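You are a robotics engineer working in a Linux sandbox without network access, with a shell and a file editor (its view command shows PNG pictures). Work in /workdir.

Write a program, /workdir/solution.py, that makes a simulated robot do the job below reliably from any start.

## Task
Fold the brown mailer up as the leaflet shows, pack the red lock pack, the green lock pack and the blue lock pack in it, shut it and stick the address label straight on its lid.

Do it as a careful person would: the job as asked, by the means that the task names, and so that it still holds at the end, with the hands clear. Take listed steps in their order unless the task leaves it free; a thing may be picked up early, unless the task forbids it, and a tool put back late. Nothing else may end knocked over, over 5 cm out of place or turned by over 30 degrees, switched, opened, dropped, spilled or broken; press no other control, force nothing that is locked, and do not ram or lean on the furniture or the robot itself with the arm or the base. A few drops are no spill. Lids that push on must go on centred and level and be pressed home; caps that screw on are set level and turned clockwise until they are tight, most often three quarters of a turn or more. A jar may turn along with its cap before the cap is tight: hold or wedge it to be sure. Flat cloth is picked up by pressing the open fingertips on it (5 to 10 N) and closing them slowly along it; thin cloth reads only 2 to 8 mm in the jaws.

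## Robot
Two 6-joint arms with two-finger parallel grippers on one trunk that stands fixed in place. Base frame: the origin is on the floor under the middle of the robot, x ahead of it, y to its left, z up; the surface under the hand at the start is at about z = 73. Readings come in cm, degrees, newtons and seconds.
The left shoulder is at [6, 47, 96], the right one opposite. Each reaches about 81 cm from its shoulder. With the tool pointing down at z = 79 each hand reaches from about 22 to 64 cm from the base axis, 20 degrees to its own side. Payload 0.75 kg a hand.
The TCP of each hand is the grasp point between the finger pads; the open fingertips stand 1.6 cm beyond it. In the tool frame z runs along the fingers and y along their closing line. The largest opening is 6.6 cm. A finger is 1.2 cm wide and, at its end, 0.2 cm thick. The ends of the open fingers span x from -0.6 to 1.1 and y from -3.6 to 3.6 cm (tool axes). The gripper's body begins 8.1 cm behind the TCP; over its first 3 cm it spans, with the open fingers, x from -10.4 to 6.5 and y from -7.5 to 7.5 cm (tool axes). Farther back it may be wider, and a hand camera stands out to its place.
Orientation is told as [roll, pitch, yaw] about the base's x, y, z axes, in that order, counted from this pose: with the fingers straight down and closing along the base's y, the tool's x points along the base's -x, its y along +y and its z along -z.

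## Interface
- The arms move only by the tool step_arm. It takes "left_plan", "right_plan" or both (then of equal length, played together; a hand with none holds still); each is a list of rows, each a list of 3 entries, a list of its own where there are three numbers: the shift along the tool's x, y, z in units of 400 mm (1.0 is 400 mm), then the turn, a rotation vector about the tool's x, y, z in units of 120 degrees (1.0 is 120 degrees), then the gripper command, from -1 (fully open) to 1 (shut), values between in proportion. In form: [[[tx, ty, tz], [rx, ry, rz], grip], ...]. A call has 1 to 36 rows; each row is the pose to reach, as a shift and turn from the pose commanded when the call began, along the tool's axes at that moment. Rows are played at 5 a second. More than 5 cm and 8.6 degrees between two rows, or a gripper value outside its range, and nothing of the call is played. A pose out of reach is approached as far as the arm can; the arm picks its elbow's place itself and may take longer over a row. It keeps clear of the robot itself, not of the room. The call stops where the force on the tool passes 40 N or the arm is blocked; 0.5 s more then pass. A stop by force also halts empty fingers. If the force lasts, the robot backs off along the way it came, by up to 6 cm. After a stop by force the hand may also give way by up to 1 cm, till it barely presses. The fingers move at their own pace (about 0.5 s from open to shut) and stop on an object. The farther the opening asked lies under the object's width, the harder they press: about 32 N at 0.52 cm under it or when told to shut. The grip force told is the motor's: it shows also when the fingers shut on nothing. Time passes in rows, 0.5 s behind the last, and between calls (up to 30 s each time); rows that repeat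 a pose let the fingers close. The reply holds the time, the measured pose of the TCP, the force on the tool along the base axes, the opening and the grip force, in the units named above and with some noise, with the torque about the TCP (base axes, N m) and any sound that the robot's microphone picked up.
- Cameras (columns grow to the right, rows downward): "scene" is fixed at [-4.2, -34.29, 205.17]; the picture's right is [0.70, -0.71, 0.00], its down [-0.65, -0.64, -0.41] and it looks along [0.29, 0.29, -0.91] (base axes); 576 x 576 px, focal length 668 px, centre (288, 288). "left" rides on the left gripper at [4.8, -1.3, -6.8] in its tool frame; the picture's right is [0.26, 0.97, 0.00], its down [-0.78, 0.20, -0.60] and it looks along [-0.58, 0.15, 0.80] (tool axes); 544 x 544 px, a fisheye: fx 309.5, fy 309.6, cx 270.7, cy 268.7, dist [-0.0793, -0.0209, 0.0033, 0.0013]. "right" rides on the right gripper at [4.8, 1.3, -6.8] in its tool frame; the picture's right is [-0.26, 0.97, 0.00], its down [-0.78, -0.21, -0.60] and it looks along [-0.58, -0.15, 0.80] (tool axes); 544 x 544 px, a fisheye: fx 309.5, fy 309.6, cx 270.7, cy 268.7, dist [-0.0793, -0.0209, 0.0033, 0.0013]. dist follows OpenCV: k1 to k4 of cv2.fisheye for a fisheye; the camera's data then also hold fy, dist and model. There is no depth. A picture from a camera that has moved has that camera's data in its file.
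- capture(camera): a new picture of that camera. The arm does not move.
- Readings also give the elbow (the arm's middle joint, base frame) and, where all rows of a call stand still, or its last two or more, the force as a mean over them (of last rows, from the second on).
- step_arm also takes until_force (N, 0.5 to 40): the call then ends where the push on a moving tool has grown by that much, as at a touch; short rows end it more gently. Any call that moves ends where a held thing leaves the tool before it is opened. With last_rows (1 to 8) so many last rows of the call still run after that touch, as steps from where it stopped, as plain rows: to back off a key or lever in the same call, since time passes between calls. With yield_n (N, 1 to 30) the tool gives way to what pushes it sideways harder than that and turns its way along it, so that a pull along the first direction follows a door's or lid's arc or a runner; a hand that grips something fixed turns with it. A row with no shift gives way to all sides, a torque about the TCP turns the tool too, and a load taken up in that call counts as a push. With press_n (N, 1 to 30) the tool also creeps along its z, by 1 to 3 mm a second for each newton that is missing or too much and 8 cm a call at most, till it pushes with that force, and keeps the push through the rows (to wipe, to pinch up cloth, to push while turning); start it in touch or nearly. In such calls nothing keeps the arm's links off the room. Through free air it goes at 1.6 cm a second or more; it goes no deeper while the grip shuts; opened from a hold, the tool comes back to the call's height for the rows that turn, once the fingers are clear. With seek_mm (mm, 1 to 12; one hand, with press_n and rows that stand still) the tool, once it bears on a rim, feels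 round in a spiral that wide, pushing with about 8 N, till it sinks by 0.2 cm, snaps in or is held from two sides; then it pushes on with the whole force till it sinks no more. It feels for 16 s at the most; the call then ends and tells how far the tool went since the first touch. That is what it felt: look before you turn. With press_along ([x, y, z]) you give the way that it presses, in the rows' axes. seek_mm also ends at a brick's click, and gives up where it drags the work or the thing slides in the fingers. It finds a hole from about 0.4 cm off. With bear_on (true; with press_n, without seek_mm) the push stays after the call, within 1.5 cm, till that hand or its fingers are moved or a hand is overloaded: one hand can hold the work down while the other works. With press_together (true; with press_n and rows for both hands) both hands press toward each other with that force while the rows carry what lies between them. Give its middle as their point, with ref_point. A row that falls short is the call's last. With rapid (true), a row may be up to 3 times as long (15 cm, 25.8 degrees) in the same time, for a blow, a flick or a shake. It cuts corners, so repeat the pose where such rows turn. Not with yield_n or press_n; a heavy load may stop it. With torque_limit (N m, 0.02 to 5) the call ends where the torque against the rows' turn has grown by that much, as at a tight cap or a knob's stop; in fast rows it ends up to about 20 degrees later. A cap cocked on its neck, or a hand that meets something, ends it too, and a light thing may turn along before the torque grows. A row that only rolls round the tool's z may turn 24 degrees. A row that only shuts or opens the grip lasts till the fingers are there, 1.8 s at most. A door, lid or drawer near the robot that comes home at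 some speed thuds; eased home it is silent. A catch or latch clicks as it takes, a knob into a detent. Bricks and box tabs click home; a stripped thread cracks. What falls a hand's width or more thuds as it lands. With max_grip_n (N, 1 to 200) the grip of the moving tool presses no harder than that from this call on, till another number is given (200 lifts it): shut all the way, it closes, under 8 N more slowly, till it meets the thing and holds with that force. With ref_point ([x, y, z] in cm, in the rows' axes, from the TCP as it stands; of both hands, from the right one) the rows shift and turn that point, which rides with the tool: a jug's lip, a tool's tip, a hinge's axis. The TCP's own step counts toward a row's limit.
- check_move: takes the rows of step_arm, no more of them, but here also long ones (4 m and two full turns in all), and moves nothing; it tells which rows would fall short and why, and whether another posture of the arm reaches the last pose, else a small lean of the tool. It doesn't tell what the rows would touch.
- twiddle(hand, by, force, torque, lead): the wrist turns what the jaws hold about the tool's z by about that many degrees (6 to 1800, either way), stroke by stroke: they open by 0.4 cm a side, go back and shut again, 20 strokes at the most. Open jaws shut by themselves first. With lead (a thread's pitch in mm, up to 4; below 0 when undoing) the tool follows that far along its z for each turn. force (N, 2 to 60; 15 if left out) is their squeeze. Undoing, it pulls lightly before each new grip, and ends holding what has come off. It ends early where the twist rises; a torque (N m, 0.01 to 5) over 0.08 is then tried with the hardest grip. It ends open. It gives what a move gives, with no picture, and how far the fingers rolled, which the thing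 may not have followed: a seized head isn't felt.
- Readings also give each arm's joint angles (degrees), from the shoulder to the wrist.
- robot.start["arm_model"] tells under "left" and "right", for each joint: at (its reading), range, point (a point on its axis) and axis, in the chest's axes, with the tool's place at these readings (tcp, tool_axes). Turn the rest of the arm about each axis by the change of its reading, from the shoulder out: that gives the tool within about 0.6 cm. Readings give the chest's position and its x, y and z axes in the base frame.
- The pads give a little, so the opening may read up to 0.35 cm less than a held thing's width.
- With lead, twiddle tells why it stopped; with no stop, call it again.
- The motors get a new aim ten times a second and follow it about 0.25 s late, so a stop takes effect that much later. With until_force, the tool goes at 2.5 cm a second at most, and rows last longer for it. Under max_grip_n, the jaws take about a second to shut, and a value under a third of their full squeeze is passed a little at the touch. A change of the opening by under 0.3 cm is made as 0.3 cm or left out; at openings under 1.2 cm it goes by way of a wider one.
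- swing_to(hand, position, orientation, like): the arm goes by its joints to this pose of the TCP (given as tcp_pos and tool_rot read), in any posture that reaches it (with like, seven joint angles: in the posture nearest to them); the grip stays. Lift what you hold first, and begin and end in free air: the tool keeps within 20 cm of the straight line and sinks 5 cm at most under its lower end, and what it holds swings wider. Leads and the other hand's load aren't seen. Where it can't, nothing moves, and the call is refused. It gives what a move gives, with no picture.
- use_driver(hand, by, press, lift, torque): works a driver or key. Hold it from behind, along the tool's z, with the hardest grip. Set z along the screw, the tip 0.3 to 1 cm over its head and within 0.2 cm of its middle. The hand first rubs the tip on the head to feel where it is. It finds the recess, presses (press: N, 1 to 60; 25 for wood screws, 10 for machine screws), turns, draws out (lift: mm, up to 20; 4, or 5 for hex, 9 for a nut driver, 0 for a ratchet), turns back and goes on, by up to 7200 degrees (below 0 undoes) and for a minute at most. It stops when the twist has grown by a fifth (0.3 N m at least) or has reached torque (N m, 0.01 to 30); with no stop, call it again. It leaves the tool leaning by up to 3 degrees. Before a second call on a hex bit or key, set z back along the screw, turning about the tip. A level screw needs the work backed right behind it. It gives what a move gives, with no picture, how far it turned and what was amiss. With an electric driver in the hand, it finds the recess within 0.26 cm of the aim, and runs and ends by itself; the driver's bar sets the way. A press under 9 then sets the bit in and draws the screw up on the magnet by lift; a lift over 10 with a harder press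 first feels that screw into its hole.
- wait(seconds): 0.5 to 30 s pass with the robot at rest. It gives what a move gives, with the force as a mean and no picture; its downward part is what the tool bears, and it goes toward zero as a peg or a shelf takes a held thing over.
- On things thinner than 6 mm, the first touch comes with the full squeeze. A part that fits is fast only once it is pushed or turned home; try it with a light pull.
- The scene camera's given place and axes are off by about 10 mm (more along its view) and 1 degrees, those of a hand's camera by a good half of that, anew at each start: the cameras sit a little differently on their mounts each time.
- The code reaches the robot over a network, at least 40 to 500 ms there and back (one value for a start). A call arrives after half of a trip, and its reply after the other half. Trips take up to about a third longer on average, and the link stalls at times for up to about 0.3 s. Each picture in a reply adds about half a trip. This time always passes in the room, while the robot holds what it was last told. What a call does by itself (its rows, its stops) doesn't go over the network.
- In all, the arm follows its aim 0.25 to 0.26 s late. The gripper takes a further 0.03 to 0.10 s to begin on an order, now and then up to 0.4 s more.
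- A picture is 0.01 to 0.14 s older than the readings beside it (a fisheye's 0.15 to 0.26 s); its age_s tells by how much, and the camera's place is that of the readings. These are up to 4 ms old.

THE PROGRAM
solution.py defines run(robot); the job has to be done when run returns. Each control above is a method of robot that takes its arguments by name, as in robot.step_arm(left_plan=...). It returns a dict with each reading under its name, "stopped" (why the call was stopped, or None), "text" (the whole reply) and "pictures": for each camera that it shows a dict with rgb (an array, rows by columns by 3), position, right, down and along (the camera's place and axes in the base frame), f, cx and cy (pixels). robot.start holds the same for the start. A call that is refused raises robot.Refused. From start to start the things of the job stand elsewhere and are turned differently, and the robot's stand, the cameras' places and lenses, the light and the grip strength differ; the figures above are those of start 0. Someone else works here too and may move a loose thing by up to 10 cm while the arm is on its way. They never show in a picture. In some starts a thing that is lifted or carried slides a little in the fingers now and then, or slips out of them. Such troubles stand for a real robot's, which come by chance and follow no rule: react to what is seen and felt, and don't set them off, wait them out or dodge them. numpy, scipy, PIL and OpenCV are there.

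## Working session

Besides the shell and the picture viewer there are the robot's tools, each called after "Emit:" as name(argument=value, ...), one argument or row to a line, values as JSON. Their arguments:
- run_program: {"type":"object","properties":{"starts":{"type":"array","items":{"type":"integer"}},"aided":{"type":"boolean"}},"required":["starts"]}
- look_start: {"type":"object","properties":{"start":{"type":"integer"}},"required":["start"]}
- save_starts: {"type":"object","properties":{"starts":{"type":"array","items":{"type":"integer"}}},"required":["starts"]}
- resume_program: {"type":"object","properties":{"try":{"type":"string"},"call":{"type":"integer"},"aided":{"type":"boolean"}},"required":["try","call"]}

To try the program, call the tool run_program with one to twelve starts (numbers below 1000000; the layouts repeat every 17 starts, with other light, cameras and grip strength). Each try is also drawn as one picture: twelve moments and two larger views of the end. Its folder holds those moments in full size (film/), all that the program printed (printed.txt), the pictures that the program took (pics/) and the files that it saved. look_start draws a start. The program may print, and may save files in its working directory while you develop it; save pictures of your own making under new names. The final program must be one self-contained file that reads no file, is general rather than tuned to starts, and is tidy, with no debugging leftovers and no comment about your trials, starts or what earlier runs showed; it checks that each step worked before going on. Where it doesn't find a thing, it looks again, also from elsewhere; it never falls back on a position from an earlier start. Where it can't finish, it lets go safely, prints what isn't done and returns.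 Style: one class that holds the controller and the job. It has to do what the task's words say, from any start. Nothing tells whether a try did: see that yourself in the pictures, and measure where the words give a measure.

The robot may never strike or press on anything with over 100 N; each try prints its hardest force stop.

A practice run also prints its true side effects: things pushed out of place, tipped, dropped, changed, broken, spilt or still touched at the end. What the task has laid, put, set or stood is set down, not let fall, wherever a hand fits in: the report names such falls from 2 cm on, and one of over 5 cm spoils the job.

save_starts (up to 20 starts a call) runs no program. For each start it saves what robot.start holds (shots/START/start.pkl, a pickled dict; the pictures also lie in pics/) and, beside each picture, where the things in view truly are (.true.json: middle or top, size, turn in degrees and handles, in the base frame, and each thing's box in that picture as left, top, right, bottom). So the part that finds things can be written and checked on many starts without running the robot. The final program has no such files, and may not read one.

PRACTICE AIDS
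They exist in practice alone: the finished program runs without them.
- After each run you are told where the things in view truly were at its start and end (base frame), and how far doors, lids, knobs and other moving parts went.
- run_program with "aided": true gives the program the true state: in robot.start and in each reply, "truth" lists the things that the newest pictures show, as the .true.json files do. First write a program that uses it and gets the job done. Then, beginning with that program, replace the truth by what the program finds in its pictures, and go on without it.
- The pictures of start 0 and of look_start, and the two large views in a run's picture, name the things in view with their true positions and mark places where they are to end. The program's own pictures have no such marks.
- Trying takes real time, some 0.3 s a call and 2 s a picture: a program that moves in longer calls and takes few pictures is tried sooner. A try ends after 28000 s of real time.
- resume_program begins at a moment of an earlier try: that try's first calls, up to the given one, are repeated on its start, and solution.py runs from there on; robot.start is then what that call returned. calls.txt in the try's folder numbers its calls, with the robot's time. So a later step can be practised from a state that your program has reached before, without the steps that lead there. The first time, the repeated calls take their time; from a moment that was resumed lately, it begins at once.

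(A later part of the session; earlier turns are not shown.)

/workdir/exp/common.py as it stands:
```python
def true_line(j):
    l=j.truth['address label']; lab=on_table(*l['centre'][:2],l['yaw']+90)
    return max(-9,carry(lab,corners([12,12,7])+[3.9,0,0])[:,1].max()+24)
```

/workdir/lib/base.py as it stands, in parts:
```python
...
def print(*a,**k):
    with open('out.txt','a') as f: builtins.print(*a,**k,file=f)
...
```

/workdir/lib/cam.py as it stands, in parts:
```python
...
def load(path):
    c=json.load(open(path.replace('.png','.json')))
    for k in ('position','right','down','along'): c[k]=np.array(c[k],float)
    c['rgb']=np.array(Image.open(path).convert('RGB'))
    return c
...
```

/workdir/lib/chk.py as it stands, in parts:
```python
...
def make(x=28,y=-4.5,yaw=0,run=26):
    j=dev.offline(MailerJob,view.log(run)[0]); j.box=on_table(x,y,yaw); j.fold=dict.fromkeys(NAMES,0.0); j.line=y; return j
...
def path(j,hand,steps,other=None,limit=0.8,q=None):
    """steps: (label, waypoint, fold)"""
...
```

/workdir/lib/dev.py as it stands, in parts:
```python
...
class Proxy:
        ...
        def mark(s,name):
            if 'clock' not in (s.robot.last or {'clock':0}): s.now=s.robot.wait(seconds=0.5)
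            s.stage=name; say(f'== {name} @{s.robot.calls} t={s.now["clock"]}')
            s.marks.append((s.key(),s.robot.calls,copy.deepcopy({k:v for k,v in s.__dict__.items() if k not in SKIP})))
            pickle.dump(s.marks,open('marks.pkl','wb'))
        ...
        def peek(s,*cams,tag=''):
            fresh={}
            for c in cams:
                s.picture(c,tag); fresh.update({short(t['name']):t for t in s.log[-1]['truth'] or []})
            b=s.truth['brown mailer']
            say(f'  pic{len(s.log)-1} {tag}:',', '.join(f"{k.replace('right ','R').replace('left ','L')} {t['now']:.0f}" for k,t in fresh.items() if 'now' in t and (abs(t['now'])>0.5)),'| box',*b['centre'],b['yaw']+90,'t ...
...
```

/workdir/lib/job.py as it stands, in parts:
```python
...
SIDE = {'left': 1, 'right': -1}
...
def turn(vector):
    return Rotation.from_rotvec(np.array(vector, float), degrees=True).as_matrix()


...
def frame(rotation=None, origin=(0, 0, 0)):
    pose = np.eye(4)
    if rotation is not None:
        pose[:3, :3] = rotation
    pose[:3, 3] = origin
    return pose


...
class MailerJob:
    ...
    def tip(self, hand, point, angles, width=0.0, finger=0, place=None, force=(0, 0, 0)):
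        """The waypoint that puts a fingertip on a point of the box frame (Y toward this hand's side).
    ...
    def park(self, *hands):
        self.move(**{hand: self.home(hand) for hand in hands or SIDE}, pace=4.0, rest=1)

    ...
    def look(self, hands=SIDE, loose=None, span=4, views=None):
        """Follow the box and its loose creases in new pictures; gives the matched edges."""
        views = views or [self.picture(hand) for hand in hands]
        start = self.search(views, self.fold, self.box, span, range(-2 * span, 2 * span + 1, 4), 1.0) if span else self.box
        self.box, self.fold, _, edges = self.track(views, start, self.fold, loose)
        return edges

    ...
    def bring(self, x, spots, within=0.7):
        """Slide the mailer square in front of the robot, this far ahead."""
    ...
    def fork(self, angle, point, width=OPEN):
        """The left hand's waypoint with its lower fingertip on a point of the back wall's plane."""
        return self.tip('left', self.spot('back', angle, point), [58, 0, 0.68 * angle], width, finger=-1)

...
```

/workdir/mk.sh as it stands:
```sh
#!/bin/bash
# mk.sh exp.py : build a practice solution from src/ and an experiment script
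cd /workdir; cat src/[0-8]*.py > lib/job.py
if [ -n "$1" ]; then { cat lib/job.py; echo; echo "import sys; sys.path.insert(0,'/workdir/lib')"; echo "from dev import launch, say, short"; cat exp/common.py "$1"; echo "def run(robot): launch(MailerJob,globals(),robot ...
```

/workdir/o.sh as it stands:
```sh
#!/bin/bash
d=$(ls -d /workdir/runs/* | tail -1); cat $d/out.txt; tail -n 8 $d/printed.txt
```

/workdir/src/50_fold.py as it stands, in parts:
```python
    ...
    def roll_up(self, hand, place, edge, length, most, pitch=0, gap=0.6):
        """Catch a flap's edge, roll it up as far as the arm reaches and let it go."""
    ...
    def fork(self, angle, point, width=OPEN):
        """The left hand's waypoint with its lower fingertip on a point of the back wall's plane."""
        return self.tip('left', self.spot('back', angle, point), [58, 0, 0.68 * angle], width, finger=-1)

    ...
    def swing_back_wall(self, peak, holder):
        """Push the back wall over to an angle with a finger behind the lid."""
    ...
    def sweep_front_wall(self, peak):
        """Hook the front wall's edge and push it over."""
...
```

```bash
cd /workdir && sed -i 's/0.68 \* angle/0.62 * angle/' src/50_fold.py && cat > exp/e20.py <<'E'
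def script(j):
    S={h:(1,18.5) for h in SIDE}
    if j.stage=='half':
        j.bring(35.5,S); j.look(loose={'back':10}); j.mark('half2')
    if j.stage=='half2':
        j.swing_back_wall(150,((-3.5,4),(0,-15,-78))); j.look(loose={'back':15,'left wing':8,'lid':4}); j.peek('scene'); j.mark('back')
    if j.stage=='back':
        j.bring(41.5,S)
        for k in range(4):
            peak=j.fold['front']+j.roll_up('right',j.box@frame(turn([0,0,-90])),(-3.2,12.2),6.3,24,pitch=12,gap=0.4)
            j.fold['front']=max(j.fold['front'],0.5*(peak-13)); j.park('right'); j.look(loose={'front':8,'back':5})
            if j.fold['front']>11: break
        j.mark('front0')
    j.sweep_front_wall(150); j.look(loose={'front':15,'back':5}); j.peek('scene'); j.mark('front')
E
./mk.sh exp/e20.py; python3 - <<'E'
import json,glob
for s in range(17):
    for f in glob.glob(f'/workdir/shots/{s}/pics/*.true.json'):
        d=json.load(open(f)); d=d if isinstance(d,list) else d.get('things',d)
        t=[t for t in d if t['name']=='mailer leaflet']
        if t: print(s,t[0]['centre'],t[0].get('size'),t[0]['yaw'],end=' | '); break
E
```

```text
(no output)
```

Emit:
resume_program(
  try="040_start4",
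  call=109,
  aided=true,
)

```text
start 4: the program ran to its end; ended at 349 s after 64 calls; force stops 1, the hardest at 40 N; side effects: order box left inner is still touched; picture: runs/041_start4/film.png
truly, at the start (base frame, cm): brown mailer middle [28.7, -3.6, 73.1], turned -103.0 degrees; red lock pack middle [26.3, 26.7, 74.0], turned -96.0 degrees; brown mailer inside top [29.1, -3.6, 73.3], turned -103.0 degrees; green lock pack middle [37.5, 25.1, 74.0], turned 89.0 degrees; blue lock pack middle [45.9, 14.7, 74.0], turned -88.0 degrees; address label middle [49.5, -35.0, 80.5], turned -111.0 degrees; brown mailer left inner wall middle [33.1, 15.4, 73.1], turned to 0.0 degrees (shut 90.0, open 0.0); brown mailer left wall top middle [32.3, 12.0, 73.1], turned to 0.0 degrees (shut 90.0, open 0.0); brown mailer left back ear middle [40.0, 5.7, 73.1], turned to 0.0 degrees (shut 90.0, open 0.0); brown mailer left outer wall middle [31.5, 8.6, 73.1], turned to -0.0 degrees (shut 90.0, open 0.0); brown mailer right back ear middle [34.7, -16.9, 73.1], turned to 0.0 degrees (shut 90.0, open 0.0); brown mailer left lid wing middle [48.6, 2.6, 73.1], turned to 0.0 degrees (shut 90.0, open 0.0); brown mailer right outer wall middle [25.8, -15.7, 73.1], turned to -0.0 degrees (shut 90.0, open 0.0); brown mailer right wall top middle [25.0, -19.1, 73.1], turned to 0.0 degrees (shut 90.0, open 0.0); brown mailer back wall middle [37.5, -5.6, 73.1], turned to -0.0 degrees (shut 90.0, open 0.0); brown mailer right inner wall middle [24.3, -22.5, 73.1], turned to 0.0 degrees (shut 90.0, open 0.0)
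truly, at the end (base frame, cm): brown mailer middle [34.7, -0.2, 75.3], turned -43.0 degrees; red lock pack middle [59.9, 21.5, 76.0], turned -158.0 degrees; brown mailer inside top [35.0, 0.1, 75.3], turned -43.0 degrees; green lock pack middle [59.6, 22.4, 74.0], turned -157.0 degrees; blue lock pack middle [57.4, 29.3, 74.0], turned 21.0 degrees; address label middle [49.5, -35.0, 80.5], turned -111.0 degrees; brown mailer right front ear middle [37.5, -14.2, 78.3], turned to -1.5 degrees (shut 90.0, open 0.0); brown mailer right inner wall middle [48.9, -13.4, 75.3], turned to 0.1 degrees (shut 90.0, open 0.0); brown mailer right wall top middle [46.4, -11.1, 75.3], turned to -0.1 degrees (shut 90.0, open 0.0); brown mailer right outer wall middle [43.8, -8.7, 75.3], turned to -0.0 degrees (shut 90.0, open 0.0); brown mailer left lid wing middle [39.0, 19.9, 73.5], turned to 8.1 degrees (shut 90.0, open 0.0); brown mailer lid middle [46.6, 12.7, 73.2], turned to 0.3 degrees (shut 90.0, open 0.0); brown mailer tuck flap middle [52.4, 18.9, 73.2], turned to 0.6 degrees (shut 90.0, open 0.0); brown mailer front wall middle [28.9, -6.4, 78.4], turned to -0.2 degrees (shut 90.0, open 0.0); brown mailer left back ear middle [32.0, 14.0, 73.2], turned to 0.1 degrees (shut 90.0, open 0.0); brown mailer back wall middle [40.6, 6.2, 73.2], turned to 20.2 degrees (shut 90.0, open 0.0)
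truly, parts that move: brown mailer left inner wall turns from 90 (shut) to 0 (open) degrees: 0 at the start, 0 to 0.1 on the way, 0.1 at the end; brown mailer left wall top turns from 90 (shut) to 0 (open) degrees: 0 at the start, -0.1 to 0 on the way, -0.1 at the end; brown mailer left back ear turns from 90 (shut) to 0 (open) degrees: 0 at the start, 0 to 0.2 on the way, 0.1 at the end; brown mailer left outer wall turns from 90 (shut) to 0 (open) degrees: -0 at the start, -0 to -0 on the way, 0 at the end; brown mailer right back ear turns from 90 (shut) to 0 (open) degrees: 0 at the start, 0 to 0 on the way, 0 at the end; brown mailer left lid wing turns from 90 (shut) to 0 (open) degrees: 0 at the start, 0 to 26.8 on the way, 8.1 at the end; brown mailer right outer wall turns from 90 (shut) to 0 (open) degrees: -0 at the start, -0 to 0.4 on the way, -0 at the end; brown mailer right wall top turns from 90 (shut) to 0 (open) degrees: 0 at the start, -0.3 to 0 on the way, -0.1 at the end
```

```bash
cd /workdir && ./o.sh
```

```text
resumed 0.02 040_start4 half
  look1 [33.5  1. ] 0.5 err [ 0.3  0.3 -0.5] good 499/641
  look3 [34.6  1.3] 1.7 err [ 0.3  0.4 -0.3] good 484/652
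  look5 [35.   1.1] 1.0 err [ 0.3  0.3 -0. ] good 487/651
  look7 [34.9  1. ] 0.9 err [ 0.2  0.2 -0.1] good 548/651 back 27/None
== half2 @130 t=249.2
   ?136 {'l leaflet': 0.4}
  pic8 104: Lwing 19, lid 5, back 102 | box 34.7 0.8 73.1 1.0 tilt 0
  pic9 free: Lwing 19, lid 1, back 54 | box 25.6 -3.8 73.1 25.0 tilt 0
   !141 [279.4] left hand out of reach, approached as far as the arm can: row 12 (row 12: the arm would meet the robot's body; short by 0.6 cm and 1.0 degrees)
   ?141 {'l platform': 1.4}
  pic11 peak: Lwing 18, lid 1, back 59 | box 24.7 -4.5 73.1 31.0 tilt 0
   !144 [281.2] left hand out of reach, approached as far as the arm can: row 1 (row 1: the arm would meet the robot's body; short by 1.0 cm and 1.0 degrees)
   ?144 {'l platform': 1.4}
   ?145 {'l platform': 0.0}
  look13 [29.4 -0.8] 14.1 err [  4.6   3.7 -16.9] good 77/527 back 81/None Lwing 15/18 lid 4/1
  pic14 : Lwing 18, lid 1 | box 24.8 -4.5 73.2 31.0 tilt 0
== back @149 t=290.9
   ?150 {'l platform': 0.5}
   !151 [299.3] stopped in row 15 (left hand): the force on the tool passed its limit at 40 N (the readings are from after the stop); the commanded pose is now the measured one
   ?151 {'l platform': 0.5}
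  look16 [36.9 -2.6] -7.6 err [  8.4   1.5 -37.6] good 42/674
  look18 [37.  -3.6] -1.2 err [  5.4   1.5 -43.2] good 32/663
  look20 [42.2  1.1] -8.2 err [  5.9   1.4 -51.2] good 59/736
  look22 [37.9  0.9] -11.2 err [  3.2   1.1 -58.2] good 67/504
Traceback (most recent call last):
  File "/workdir/lib/dev.py", line 93, in launch
    try: script(j)
         ~~~~~~^^^
  File "solution.py", line 1014, in script
    j.bring(41.5,S)
    ~~~~~~~^^^^^^^^
  File "solution.py", line 775, in bring
    raise Failed('the mailer could not be brought into place')
<run_path>.Failed: the mailer could not be brought into place

end @173 t=347.9
```

```bash
cd /workdir
cat > tmp/p3.py <<'E'
import sys; sys.path.insert(0,'/workdir/lib')
from chk import *
j=make(35.2,1); place = j.box @ frame(turn([0, 0, -90]))
H=j.tip('right',[20.6,5.58+0.6-3.3,0.3],[2,8,0],6,place=place)
print('part2'); path(j,'right',[('hold',H,{'back':b}) for b in (90,110,120,130,150)],limit=2)
for X in (18.2,):
  S=[(th,j.fork(th,[X,Y,z],w),{'back':th,'left wing':18}) for th,Y,z,w in ((60,7,0,6.6),(104,7,0,6.6),(125,7,0,6.6),(140,7,0,6.6),(150,7,0,6.6),(150,5.5,0,6.6))]
  path(j,'left',S,H)
E
python3 tmp/p3.py
```

```text
part2
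    hold reach 0.0 q [ 43  27 120  10  26 124] table 6.5 plat 6.3 xmax 40  {'f+:Rinner': 0.0, 'f-:Rinner': 0.1}
    hold reach 0.0 q [ 43  27 120  10  26 124] table 6.5 plat 6.3 xmax 40  {'f+:Rinner': 0.0, 'f-:Rinner': 0.1}
    hold reach 0.0 q [ 43  27 120  10  26 124] table 6.5 plat 6.3 xmax 40  {'f+:Rinner': 0.0, 'f-:Rinner': 0.1, 'fish:Rwing': 2.0}
    hold reach 0.0 q [ 43  27 120  10  26 124] table 6.5 plat 6.3 xmax 40  {'f+:Rinner': 0.0, 'f-:Rinner': 0.1, 'fish:Rwing': 1.8}
    hold reach 0.0 q [ 43  27 120  10  26 124] table 6.5 plat 6.3 xmax 40  {'f+:Rinner': 0.0, 'f-:Rinner': 0.1, 'fish:Rwing': 1.7}
      60 reach 0.0 q [ 29  36  94  79  49 -65] table 11.3 plat 20.5 xmax 56 hands 20.0 {'f+:lid': -0.4, 'f+:Lwing': -0.6, 's+:Lwing': -0.3}
     104 reach 0.0 q [  36   23  117   94   43 -106] table 11.9 plat 9.6 xmax 43 hands 21.2 {'f+:lid': -0.3, 'f+:Lwing': -0.2}
     125 reach 0.0 q [  40   23  126  107   42 -132] table 9.6 plat 5.2 xmax 39 hands 21.6 {'f+:lid': -0.3, 'f+:Lwing': -0.2}
     140 reach 0.0 q [  43   26  130  117   44 -151] table 7.3 plat 2.7 xmax 36 hands 21.7 {'f+:lid': -0.2, 'f+:Lwing': -0.2}
     150 reach 0.0 q [  44   29  132  123   46 -164] table 5.2 plat 1.6 xmax 35 hands 21.6 {'f+:lid': -0.2, 'f+:Lwing': -0.2}
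     150 reach 0.0 q [  46   30  130  124   45 -163] table 5.2 plat 1.6 xmax 35 hands 20.1 {'f+:lid': -0.2, 'f+:Lwing': 0.2, 'f-:tuck': 0.4}
```

```bash
cd /workdir; ls; wc -l src/*.py lib/*.py; cat mk.sh o.sh
```

```text
__pycache__
exp
lib
mk.sh
o.sh
pics
runs
shots
solution.py
src
start0
states
tmp
   136 src/00_head.py
   225 src/10_motion.py
   288 src/20_vision.py
    66 src/25_things.py
    60 src/30_hands.py
   116 src/40_packs.py
   109 src/50_fold.py
   114 lib/base.py
    24 lib/cam.py
    37 lib/chk.py
    98 lib/dev.py
     8 lib/ed.py
    50 lib/fit0.py
  1000 lib/job.py
    26 lib/view.py
  2357 total
#!/bin/bash
# mk.sh exp.py : build a practice solution from src/ and an experiment script
cd /workdir; cat src/[0-8]*.py > lib/job.py
if [ -n "$1" ]; then { cat lib/job.py; echo; echo "import sys; sys.path.insert(0,'/workdir/lib')"; echo "from dev import launch, say, short"; cat exp/common.py "$1"; echo "def run(robot): launch(MailerJob,globals(),robot,script)"; } > solution.py; python3 -m py_compile solution.py; fi
#!/bin/bash
d=$(ls -d /workdir/runs/* | tail -1); cat $d/out.txt; tail -n 8 $d/printed.txt
```

```bash
cd /workdir; cat src/00_head.py src/10_motion.py
```

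```text
"""Fold the brown mailer, pack the three lock packs, shut it and label it.

Lengths are in cm and angles in degrees. A pose is a 4 x 4 matrix. The box frame lies
on the table under the middle of the mailer's base, with X toward the lid and Y to the
left. Hand poses in it are written for either hand alike, with Y toward that hand's side.
"""
import cv2
import numpy as np
from scipy.ndimage import gaussian_filter, map_coordinates
from scipy.optimize import least_squares
from scipy.spatial import ConvexHull
from scipy.spatial.transform import Rotation

SIDE = {'left': 1, 'right': -1}
OTHER = {'left': 'right', 'right': 'left'}
TABLE = 73.0
CARD = 0.3
OPEN = 6.6
PACK = np.array([7.2, 4.8, 2.0])
COLOURS = ('red', 'green', 'blue')
JOINTS = [0, 1, 3, 4, 5, 6]
PLAY = np.array([0.14, 0.76, 0.48, 0.15, 0.2, 0.13])  # how far friction lets each joint trail
STIFFNESS = np.array([130, 500, 500, 140, 140, 60])  # of each joint, in N cm a degree
DOWN = np.diag([-1.0, 1.0, -1.0])
UP = np.array([0.0, 0.0, 1.0])


def turn(vector):
    return Rotation.from_rotvec(np.array(vector, float), degrees=True).as_matrix()


def turn_of(rotation):
    return Rotation.from_matrix(rotation).as_rotvec(degrees=True)


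def tool_axes(angles):
    return Rotation.from_euler('xyz', angles, degrees=True).as_matrix() @ DOWN


def frame(rotation=None, origin=(0, 0, 0)):
    pose = np.eye(4)
    if rotation is not None:
        pose[:3, :3] = rotation
    pose[:3, 3] = origin
    return pose


def on_table(x, y, yaw):
    return frame(turn([0, 0, yaw]), [x, y, TABLE])


FLOOR = on_table(0, 0, 0)


def heading(pose):
    return np.degrees(np.arctan2(pose[1, 0], pose[0, 0]))


def inverse(pose):
    return frame(pose[:3, :3].T, -pose[:3, :3].T @ pose[:3, 3])


def carry(pose, points):
    return np.asarray(points, float) @ pose[:3, :3].T + pose[:3, 3]


def unit(vectors):
    vectors = np.asarray(vectors, float)
    return vectors / (np.linalg.norm(vectors, axis=-1, keepdims=True) + 1e-12)


def between(a, b, share):
    swing = turn(share * turn_of(a[:3, :3].T @ b[:3, :3]))
    return frame(a[:3, :3] @ swing, a[:3, 3] + share * (b[:3, 3] - a[:3, 3]))


def apart(a, b):
    """Distance and angle between two poses."""
    return np.linalg.norm(a[:3, 3] - b[:3, 3]), np.linalg.norm(turn_of(a[:3, :3].T @ b[:3, :3]))


def sin(angle):
    return np.sin(np.radians(angle))


def cos(angle):
    return np.cos(np.radians(angle))


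def corners(size):
    """The corners of a block that stands on the origin."""
    return np.array([[x, y, z] for x in (-0.5, 0.5) for y in (-0.5, 0.5) for z in (0, 1)]) * size


def outside(outline, points):
    """How far each point lies outside the convex hull of an outline in the plane (below 0: inside)."""
    sides = ConvexHull(outline[:, :2]).equations
    return (points[..., :2] @ sides[:, :2].T + sides[:, 2]).max(-1)


def blank_panels():
    """The flat blank. Each panel: parent, crease's distance, outward direction, outline."""
    def both(half):
        return half + [(x, -y) for x, y in half[::-1]]

    ear = [(6.3, 9), (6.3, 14.2), (6.6, 14.45), (10.55, 14.45), (11.95, 12.1), (12.1, 9)]
    wing = [(12.5, 8.2), (13.1, 10), (14.2, 11.35), (15.6, 12.45), (17.5, 13.6), (21.1, 13.6), (23.05, 8.2)]
    inner = [(-5.7, 16.3), (-5.5, 22.55), (-4.3, 22.55), (-4.1, 22.85), (-2.2, 22.85), (-1.9, 22.55)]
    inner += [(-x, y) for x, y in inner[::-1]]
    panels = {
        'base': (None, 0, (0, 0), both([(-5.9, 9.33), (5.9, 9.33)])),
        'front': ('base', 5.9, (-1, 0), both([(-11.0, 0.01), (-12.2, 1.3), (-12.2, 9), (-5.9, 9)])),
        'back': ('base', 5.9, (1, 0), both([(5.9, 9), (12.2, 9)])),
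        'lid': ('back', 12.2, (1, 0), both([(12.2, 8.2), (23.7, 8.2)])),
        'tuck': ('lid', 23.7, (1, 0), both([(23.7, 7.75), (27.4, 7.75), (28.8, 7.2), (29.35, 5.8)])),
    }
    for side, s in SIDE.items():
        for name, parent, crease, outline in (
                ('front ear', 'front', 9.0, [(-x, y) for x, y in ear]),
                ('back ear', 'back', 9.0, ear),
                ('wing', 'lid', 8.2, wing),
                ('outer', 'base', 9.33, [(-6.05, 9.33), (-6.05, 15.64), (6.05, 15.64), (6.05, 9.33)]),
                ('top', f'{side} outer', 15.64, [(-6.05, 15.64), (-5.7, 16.3), (5.7, 16.3), (6.05, 15.64)]),
                ('inner', f'{side} top', 16.3, inner)):
            panels[f'{side} {name}'] = (parent, crease, (0, s), [(x, s * y) for x, y in outline])
    return panels


PANELS = blank_panels()
NAMES = list(PANELS)


class Failed(Exception):
    """A step could not be done."""


class MailerJob:
    """Drives the two arms through the job and watches the work with the hand cameras."""

    def __init__(self, robot):
        self.robot = robot
        self.now = robot.start
        self.chain, self.mount, self.sent, self.aim, self.width = {}, {}, {}, {}, {}
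        self.offset = {hand: np.zeros(6) for hand in SIDE}  # true joint angles less the read ones
        self.sag = {hand: 0.2 * np.eye(6)[1] for hand in SIDE}  # where the joints rest beside their command
        self.slack = {hand: np.zeros(6) for hand in SIDE}  # the side of its play each joint is driven on
        self.force = {hand: np.zeros(3) for hand in SIDE}  # what each fingertip is meant to push with
        self.bend = {hand: np.zeros(6) for hand in SIDE}  # how far that force bends the joints
        self.mount_error = {hand: frame() for hand in SIDE}
        self.grey = {}
        self.box = on_table(28, 0, 0)
        self.fold = dict.fromkeys(NAMES, 0.0)
        self.line = 0.0  # the y on which the mailer is worked on
        self.packs = {}
        self.prepare_blank()
        for hand in SIDE:
            self.chain[hand] = self.read_chain(robot.start['arm_model'][hand])
            self.mount[hand] = inverse(self.read_pose(hand)) @ self.camera_pose(robot.start['pictures'][hand])
            self.width[hand] = OPEN
            self.sent[hand] = self.read_pose(hand)
            self.aim[hand] = self.joints(hand)

    # ------------------------------------------------------------------ arms

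    def read_chain(self, model):
        axes = unit(np.array(model['axis'])[JOINTS])
        chest = np.array(self.now['chest position'])
        tool = Rotation.from_matrix(np.array(model['tool_axes']).T).as_matrix()
        return dict(zero=np.array(model['at'])[JOINTS], limits=np.array(model['range'])[JOINTS],
                    points=np.array(model['point'])[JOINTS] + chest, axes=axes,
                    cross=np.array([np.cross(np.eye(3), axis) for axis in axes]),
                    tool=frame(tool, np.array(model['tcp']) + chest))

    def forward(self, hand, joints, jacobian=False):
        chain = self.chain[hand]
        rotation, origin, points, axes = np.eye(3), np.zeros(3), [], []
        for point, axis, cross, angle in zip(chain['points'], chain['axes'], chain['cross'], joints - chain['zero']):
            points.append(rotation @ point + origin)
            axes.append(rotation @ axis)
            step = np.eye(3) + sin(angle) * cross + (1 - cos(angle)) * cross @ cross
            origin = origin + rotation @ (point - step @ point)
            rotation = rotation @ step
        pose = frame(rotation, origin) @ chain['tool']
        if not jacobian:
            return pose
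        return pose, np.vstack([np.cross(axes, pose[:3, 3] - np.array(points)).T, np.transpose(axes)])

    def solve(self, hand, goal, joints=None):
        """Joint angles for a tool pose, as near to it as the arm gets with its elbow and wrist bent the usual way."""
        limits = self.chain[hand]['limits']
        low = np.maximum(limits[:, 0] + 2, [-180, -180, 12, -160, 12, -180]) + self.offset[hand]
        high = np.minimum(limits[:, 1] - 1.5, [180, 180, 180, 160, 180, 180]) + self.offset[hand]
        if joints is None:
            joints = np.array([45, 25, 85, 0, 70, 45.0])
            twist = (inverse(self.forward(hand, joints)) @ goal)[:2, :2]
            spin = np.degrees(np.arctan2(twist[1, 0] - twist[0, 1], np.trace(twist)))
            joints[5] += spin * np.sign(self.chain[hand]['axes'][5] @ self.chain[hand]['tool'][:3, 2])
            tries = [self.solve(hand, goal, np.clip(joints + [0, 0, 0, 0, 0, lap], low, high))
                     for lap in (0, -360, 360) if abs(joints[5] + lap) < 260]
            return min(tries, key=lambda joints: np.dot(apart(self.forward(hand, joints), goal), [5, 1]))
        weight = np.array([1, 1, 1, 12, 12, 12])
        for _ in range(40):
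            pose, jacobian = self.forward(hand, joints, True)
            miss = np.r_[goal[:3, 3] - pose[:3, 3], np.radians(turn_of(goal[:3, :3] @ pose[:3, :3].T))] * weight
            jacobian = jacobian * weight[:, None]
            pull = jacobian.T @ miss
            jacobian[:, ((joints <= low) & (pull < 0)) | ((joints >= high) & (pull > 0))] = 0
            step = np.degrees(np.linalg.solve(jacobian.T @ jacobian + 0.3 * np.eye(6), jacobian.T @ miss))
            joints = np.clip(joints + step * min(1, 15 / (np.abs(step).max() + 1e-9)), low, high)
            if np.abs(step).max() < 0.01:
                break
        return joints

    def route(self, hand, way):
        """The waypoints, with more between them where a wide turn has to follow the wrist's own joints."""
        last, joints, route = (self.aimed(hand), self.width[hand]), self.aim[hand] + self.offset[hand], []
        for pose, width, force in way:
            goal = self.solve(hand, pose)
            count = int(np.abs(goal - joints)[3:].max() / 21) + 1
            for share in np.arange(1, count) / count:
                turned = self.forward(hand, joints + share * (goal - joints))[:3, :3]
                route.append((frame(turned, between(last[0], pose, share)[:3, 3]), last[1] + share * (width - last[1]), force))
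            route.append((pose, width, force))
            last, joints = (pose, width), goal
        return route

    def read_pose(self, hand):
        return frame(tool_axes(self.now[hand + '_tool_rot']), self.now[hand + '_tcp_pos'])

    def joints(self, hand, pose=None):
        """The joint angles as read, refined by the finer reading of the tool's pose."""
        goal = self.read_pose(hand) if pose is None else pose
        joints = np.array(self.now[hand + '_joint angles'])[JOINTS]
        weight = np.array([1, 1, 1, 20, 20, 20])
        for _ in range(4):
            pose, jacobian = self.forward(hand, joints, True)
            miss = np.r_[goal[:3, 3] - pose[:3, 3], np.radians(turn_of(goal[:3, :3] @ pose[:3, :3].T))] * weight
            jacobian = jacobian * weight[:, None]
            joints = joints + np.degrees(np.linalg.solve(jacobian.T @ jacobian + np.eye(6), jacobian.T @ miss))
        return joints

    def tool(self, hand):
        """Where the tool truly is."""
        return self.forward(hand, self.joints(hand) + self.offset[hand])

    def aimed(self, hand):
        """Where the tool was last meant to be."""
        return self.forward(hand, self.aim[hand] + self.offset[hand])

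    def move(self, left=None, right=None, pace=3.0, touching=False, rest=0, **options):
        """Take the hands through their waypoints, each (pose, opening, force); False if that was cut short.

        In free air the way starts from the measured pose, and what is missed at its end
        corrects the estimate of the sag.
        """
        ways = {hand: way if isinstance(way, list) else [way]
                for hand, way in (('left', left), ('right', right)) if way is not None}
        if not touching:
            self.restart(ways)
            ways = {hand: self.route(hand, way) for hand, way in ways.items()}
        last = {hand: (self.aimed(hand), self.width[hand], self.force[hand]) for hand in ways}
        rows = []
        for index in range(max(map(len, ways.values()))):
            goal = {hand: way[min(index, len(way) - 1)] for hand, way in ways.items()}
            gaps = np.array([[*apart(last[hand][0], goal[hand][0]), np.linalg.norm(goal[hand][2] - last[hand][2])]
                             for hand in ways])
            count = max(1, int(np.ceil((gaps / [pace, min(7.0, 6 * pace), 4.0]).max() - 0.02)))
            for share in np.arange(1, count + 1) / count:
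                rows.append({})
                for hand in ways:
                    width, force = (a + share * (b - a) for a, b in zip(last[hand][1:], goal[hand][1:]))
                    rows[-1][hand] = self.lead(hand, between(last[hand][0], goal[hand][0], share), force), width
            last = goal
        done = self.play(rows + rows[-1:] * rest, **options)
        if not done:
            self.restart(ways)
        elif not touching:
            for hand in ways:
                miss = np.clip(self.joints(hand) - self.aim[hand], -1, 1)
                self.sag[hand] = np.clip(self.sag[hand] + 0.25 * miss * np.abs(self.slack[hand]), -2, 2)
        return done

    def restart(self, hands):
        for hand in hands:
            self.aim[hand], self.force[hand], self.bend[hand] = self.joints(hand), np.zeros(3), np.zeros(6)

    def lead(self, hand, pose, force):
        """The command that brings the tool from its last aim to this true pose, pushing with this force.

        The joints are led by what the force bends them and by their friction's play.
        """
        joints = self.solve(hand, pose, self.aim[hand] + self.offset[hand]) - self.offset[hand]
        bend = self.forward(hand, joints, True)[1].T @ np.r_[force, np.cross(1.6 * pose[:3, 2], force)] / STIFFNESS
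        step = joints + bend - self.aim[hand] - self.bend[hand]
        self.slack[hand] = np.clip(self.slack[hand] + step / 0.1, -1, 1)
        self.aim[hand], self.force[hand], self.bend[hand] = joints, force, bend
        lever = np.linalg.norm((pose[:3, 3] - 12 * pose[:3, 2] - self.chain[hand]['points'][1])[:2]) / 50
        shoulder = np.eye(6)[1] * (lever - 0.8)  # the shoulder sags and sticks more, the farther the arm reaches
        return self.forward(hand, joints + bend - self.sag[hand] - shoulder + (PLAY + 0.55 * shoulder) * self.slack[hand])

    def play(self, rows, **options):
        """Send rows of {hand: (command, opening)}, split to the limits of step_arm."""
        last, steps = {hand: self.sent[hand] for hand in rows[0]}, []
        for row in rows:
            gaps = np.array([apart(last[hand], row[hand][0]) for hand in row])
            count = max(1, int(np.ceil((gaps / [4.8, 8.4]).max())))
            steps += [{hand: (between(last[hand], pose, (k + 1) / count), width) for hand, (pose, width) in row.items()}
                      for k in range(count)]
            last = {hand: row[hand][0] for hand in row}
        for first in range(0, len(steps), 36):
            part, plans = steps[first:first + 36], {}
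            for hand in last:
                shifts = [(inverse(self.sent[hand]) @ row[hand][0], row[hand][1]) for row in part]
                plans[hand + '_plan'] = [[(shift[:3, 3] / 40).tolist(), (turn_of(shift[:3, :3]) / 120).tolist(),
                                          float(np.clip(1 - 2 * width / OPEN, -1, 1))] for shift, width in shifts]
            self.now = self.robot.step_arm(**plans, **options)
            short = [hand for hand in last if self.now['stopped'] or f'{hand} hand out of reach' in self.now['text']]
            for hand in last:
                self.sent[hand] = self.read_pose(hand) if hand in short else part[-1][hand][0]
                self.width[hand] = part[-1][hand][1]
            if short:
                return False
        return True

    def go(self, left=None, right=None, within=0.25, **options):
        """Move through free air, then take up what the hands still miss."""
        ways = {hand: way if isinstance(way, list) else [way]
                for hand, way in (('left', left), ('right', right)) if way is not None}
        done = self.move(**ways, **options)
        for _ in range(2):
            off = {hand: way[-1] for hand, way in ways.items() if apart(self.tool(hand), self.aimed(hand))[0] > within}
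            if done and off:
                done = self.move(**off)
        return done

    def grip(self, hand, width, **options):
        self.play([{hand: (self.sent[hand], width)}] * 3, **options)

    def tip(self, hand, point, angles, width=0.0, finger=0, place=None, force=(0, 0, 0)):
        """The waypoint that puts a fingertip on a point of the box frame (Y toward this hand's side).

        The angles are the wrist's lean toward its own side, its lean ahead and its spin. Finger -1
        is the one on the hand's own side at no spin, 1 the other, 0 the middle between them.
        """
        s = -SIDE[hand]
        rotation = Rotation.from_euler('XYZ', np.multiply(angles, [s, 1, s]), degrees=True).as_matrix() @ DOWN
        end = [0.25, s * finger * (width / 2 + 0.1), 1.6]
        pose = frame(rotation, np.array(point, float) * [1, -s, 1] - rotation @ end)
        place = self.box if place is None else place
        return place @ pose, width, place[:3, :3] @ np.multiply(force, [1, -s, 1])

    def tip_at(self, hand, finger=0):
        """Where that fingertip is, in the same terms."""
        s = -SIDE[hand]
        end = [0.25, s * finger * (self.now[hand + '_width'] / 2 + 0.1), 1.6]
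        return carry(inverse(self.box) @ self.tool(hand), end) * [1, -s, 1]

    def shifted(self, hand, shift, width=None, force=(0, 0, 0)):
        """The waypoint that lies this far, in base axes, from the last aim."""
        return frame(None, shift) @ self.aimed(hand), self.width[hand] if width is None else width, np.array(force, float)
```

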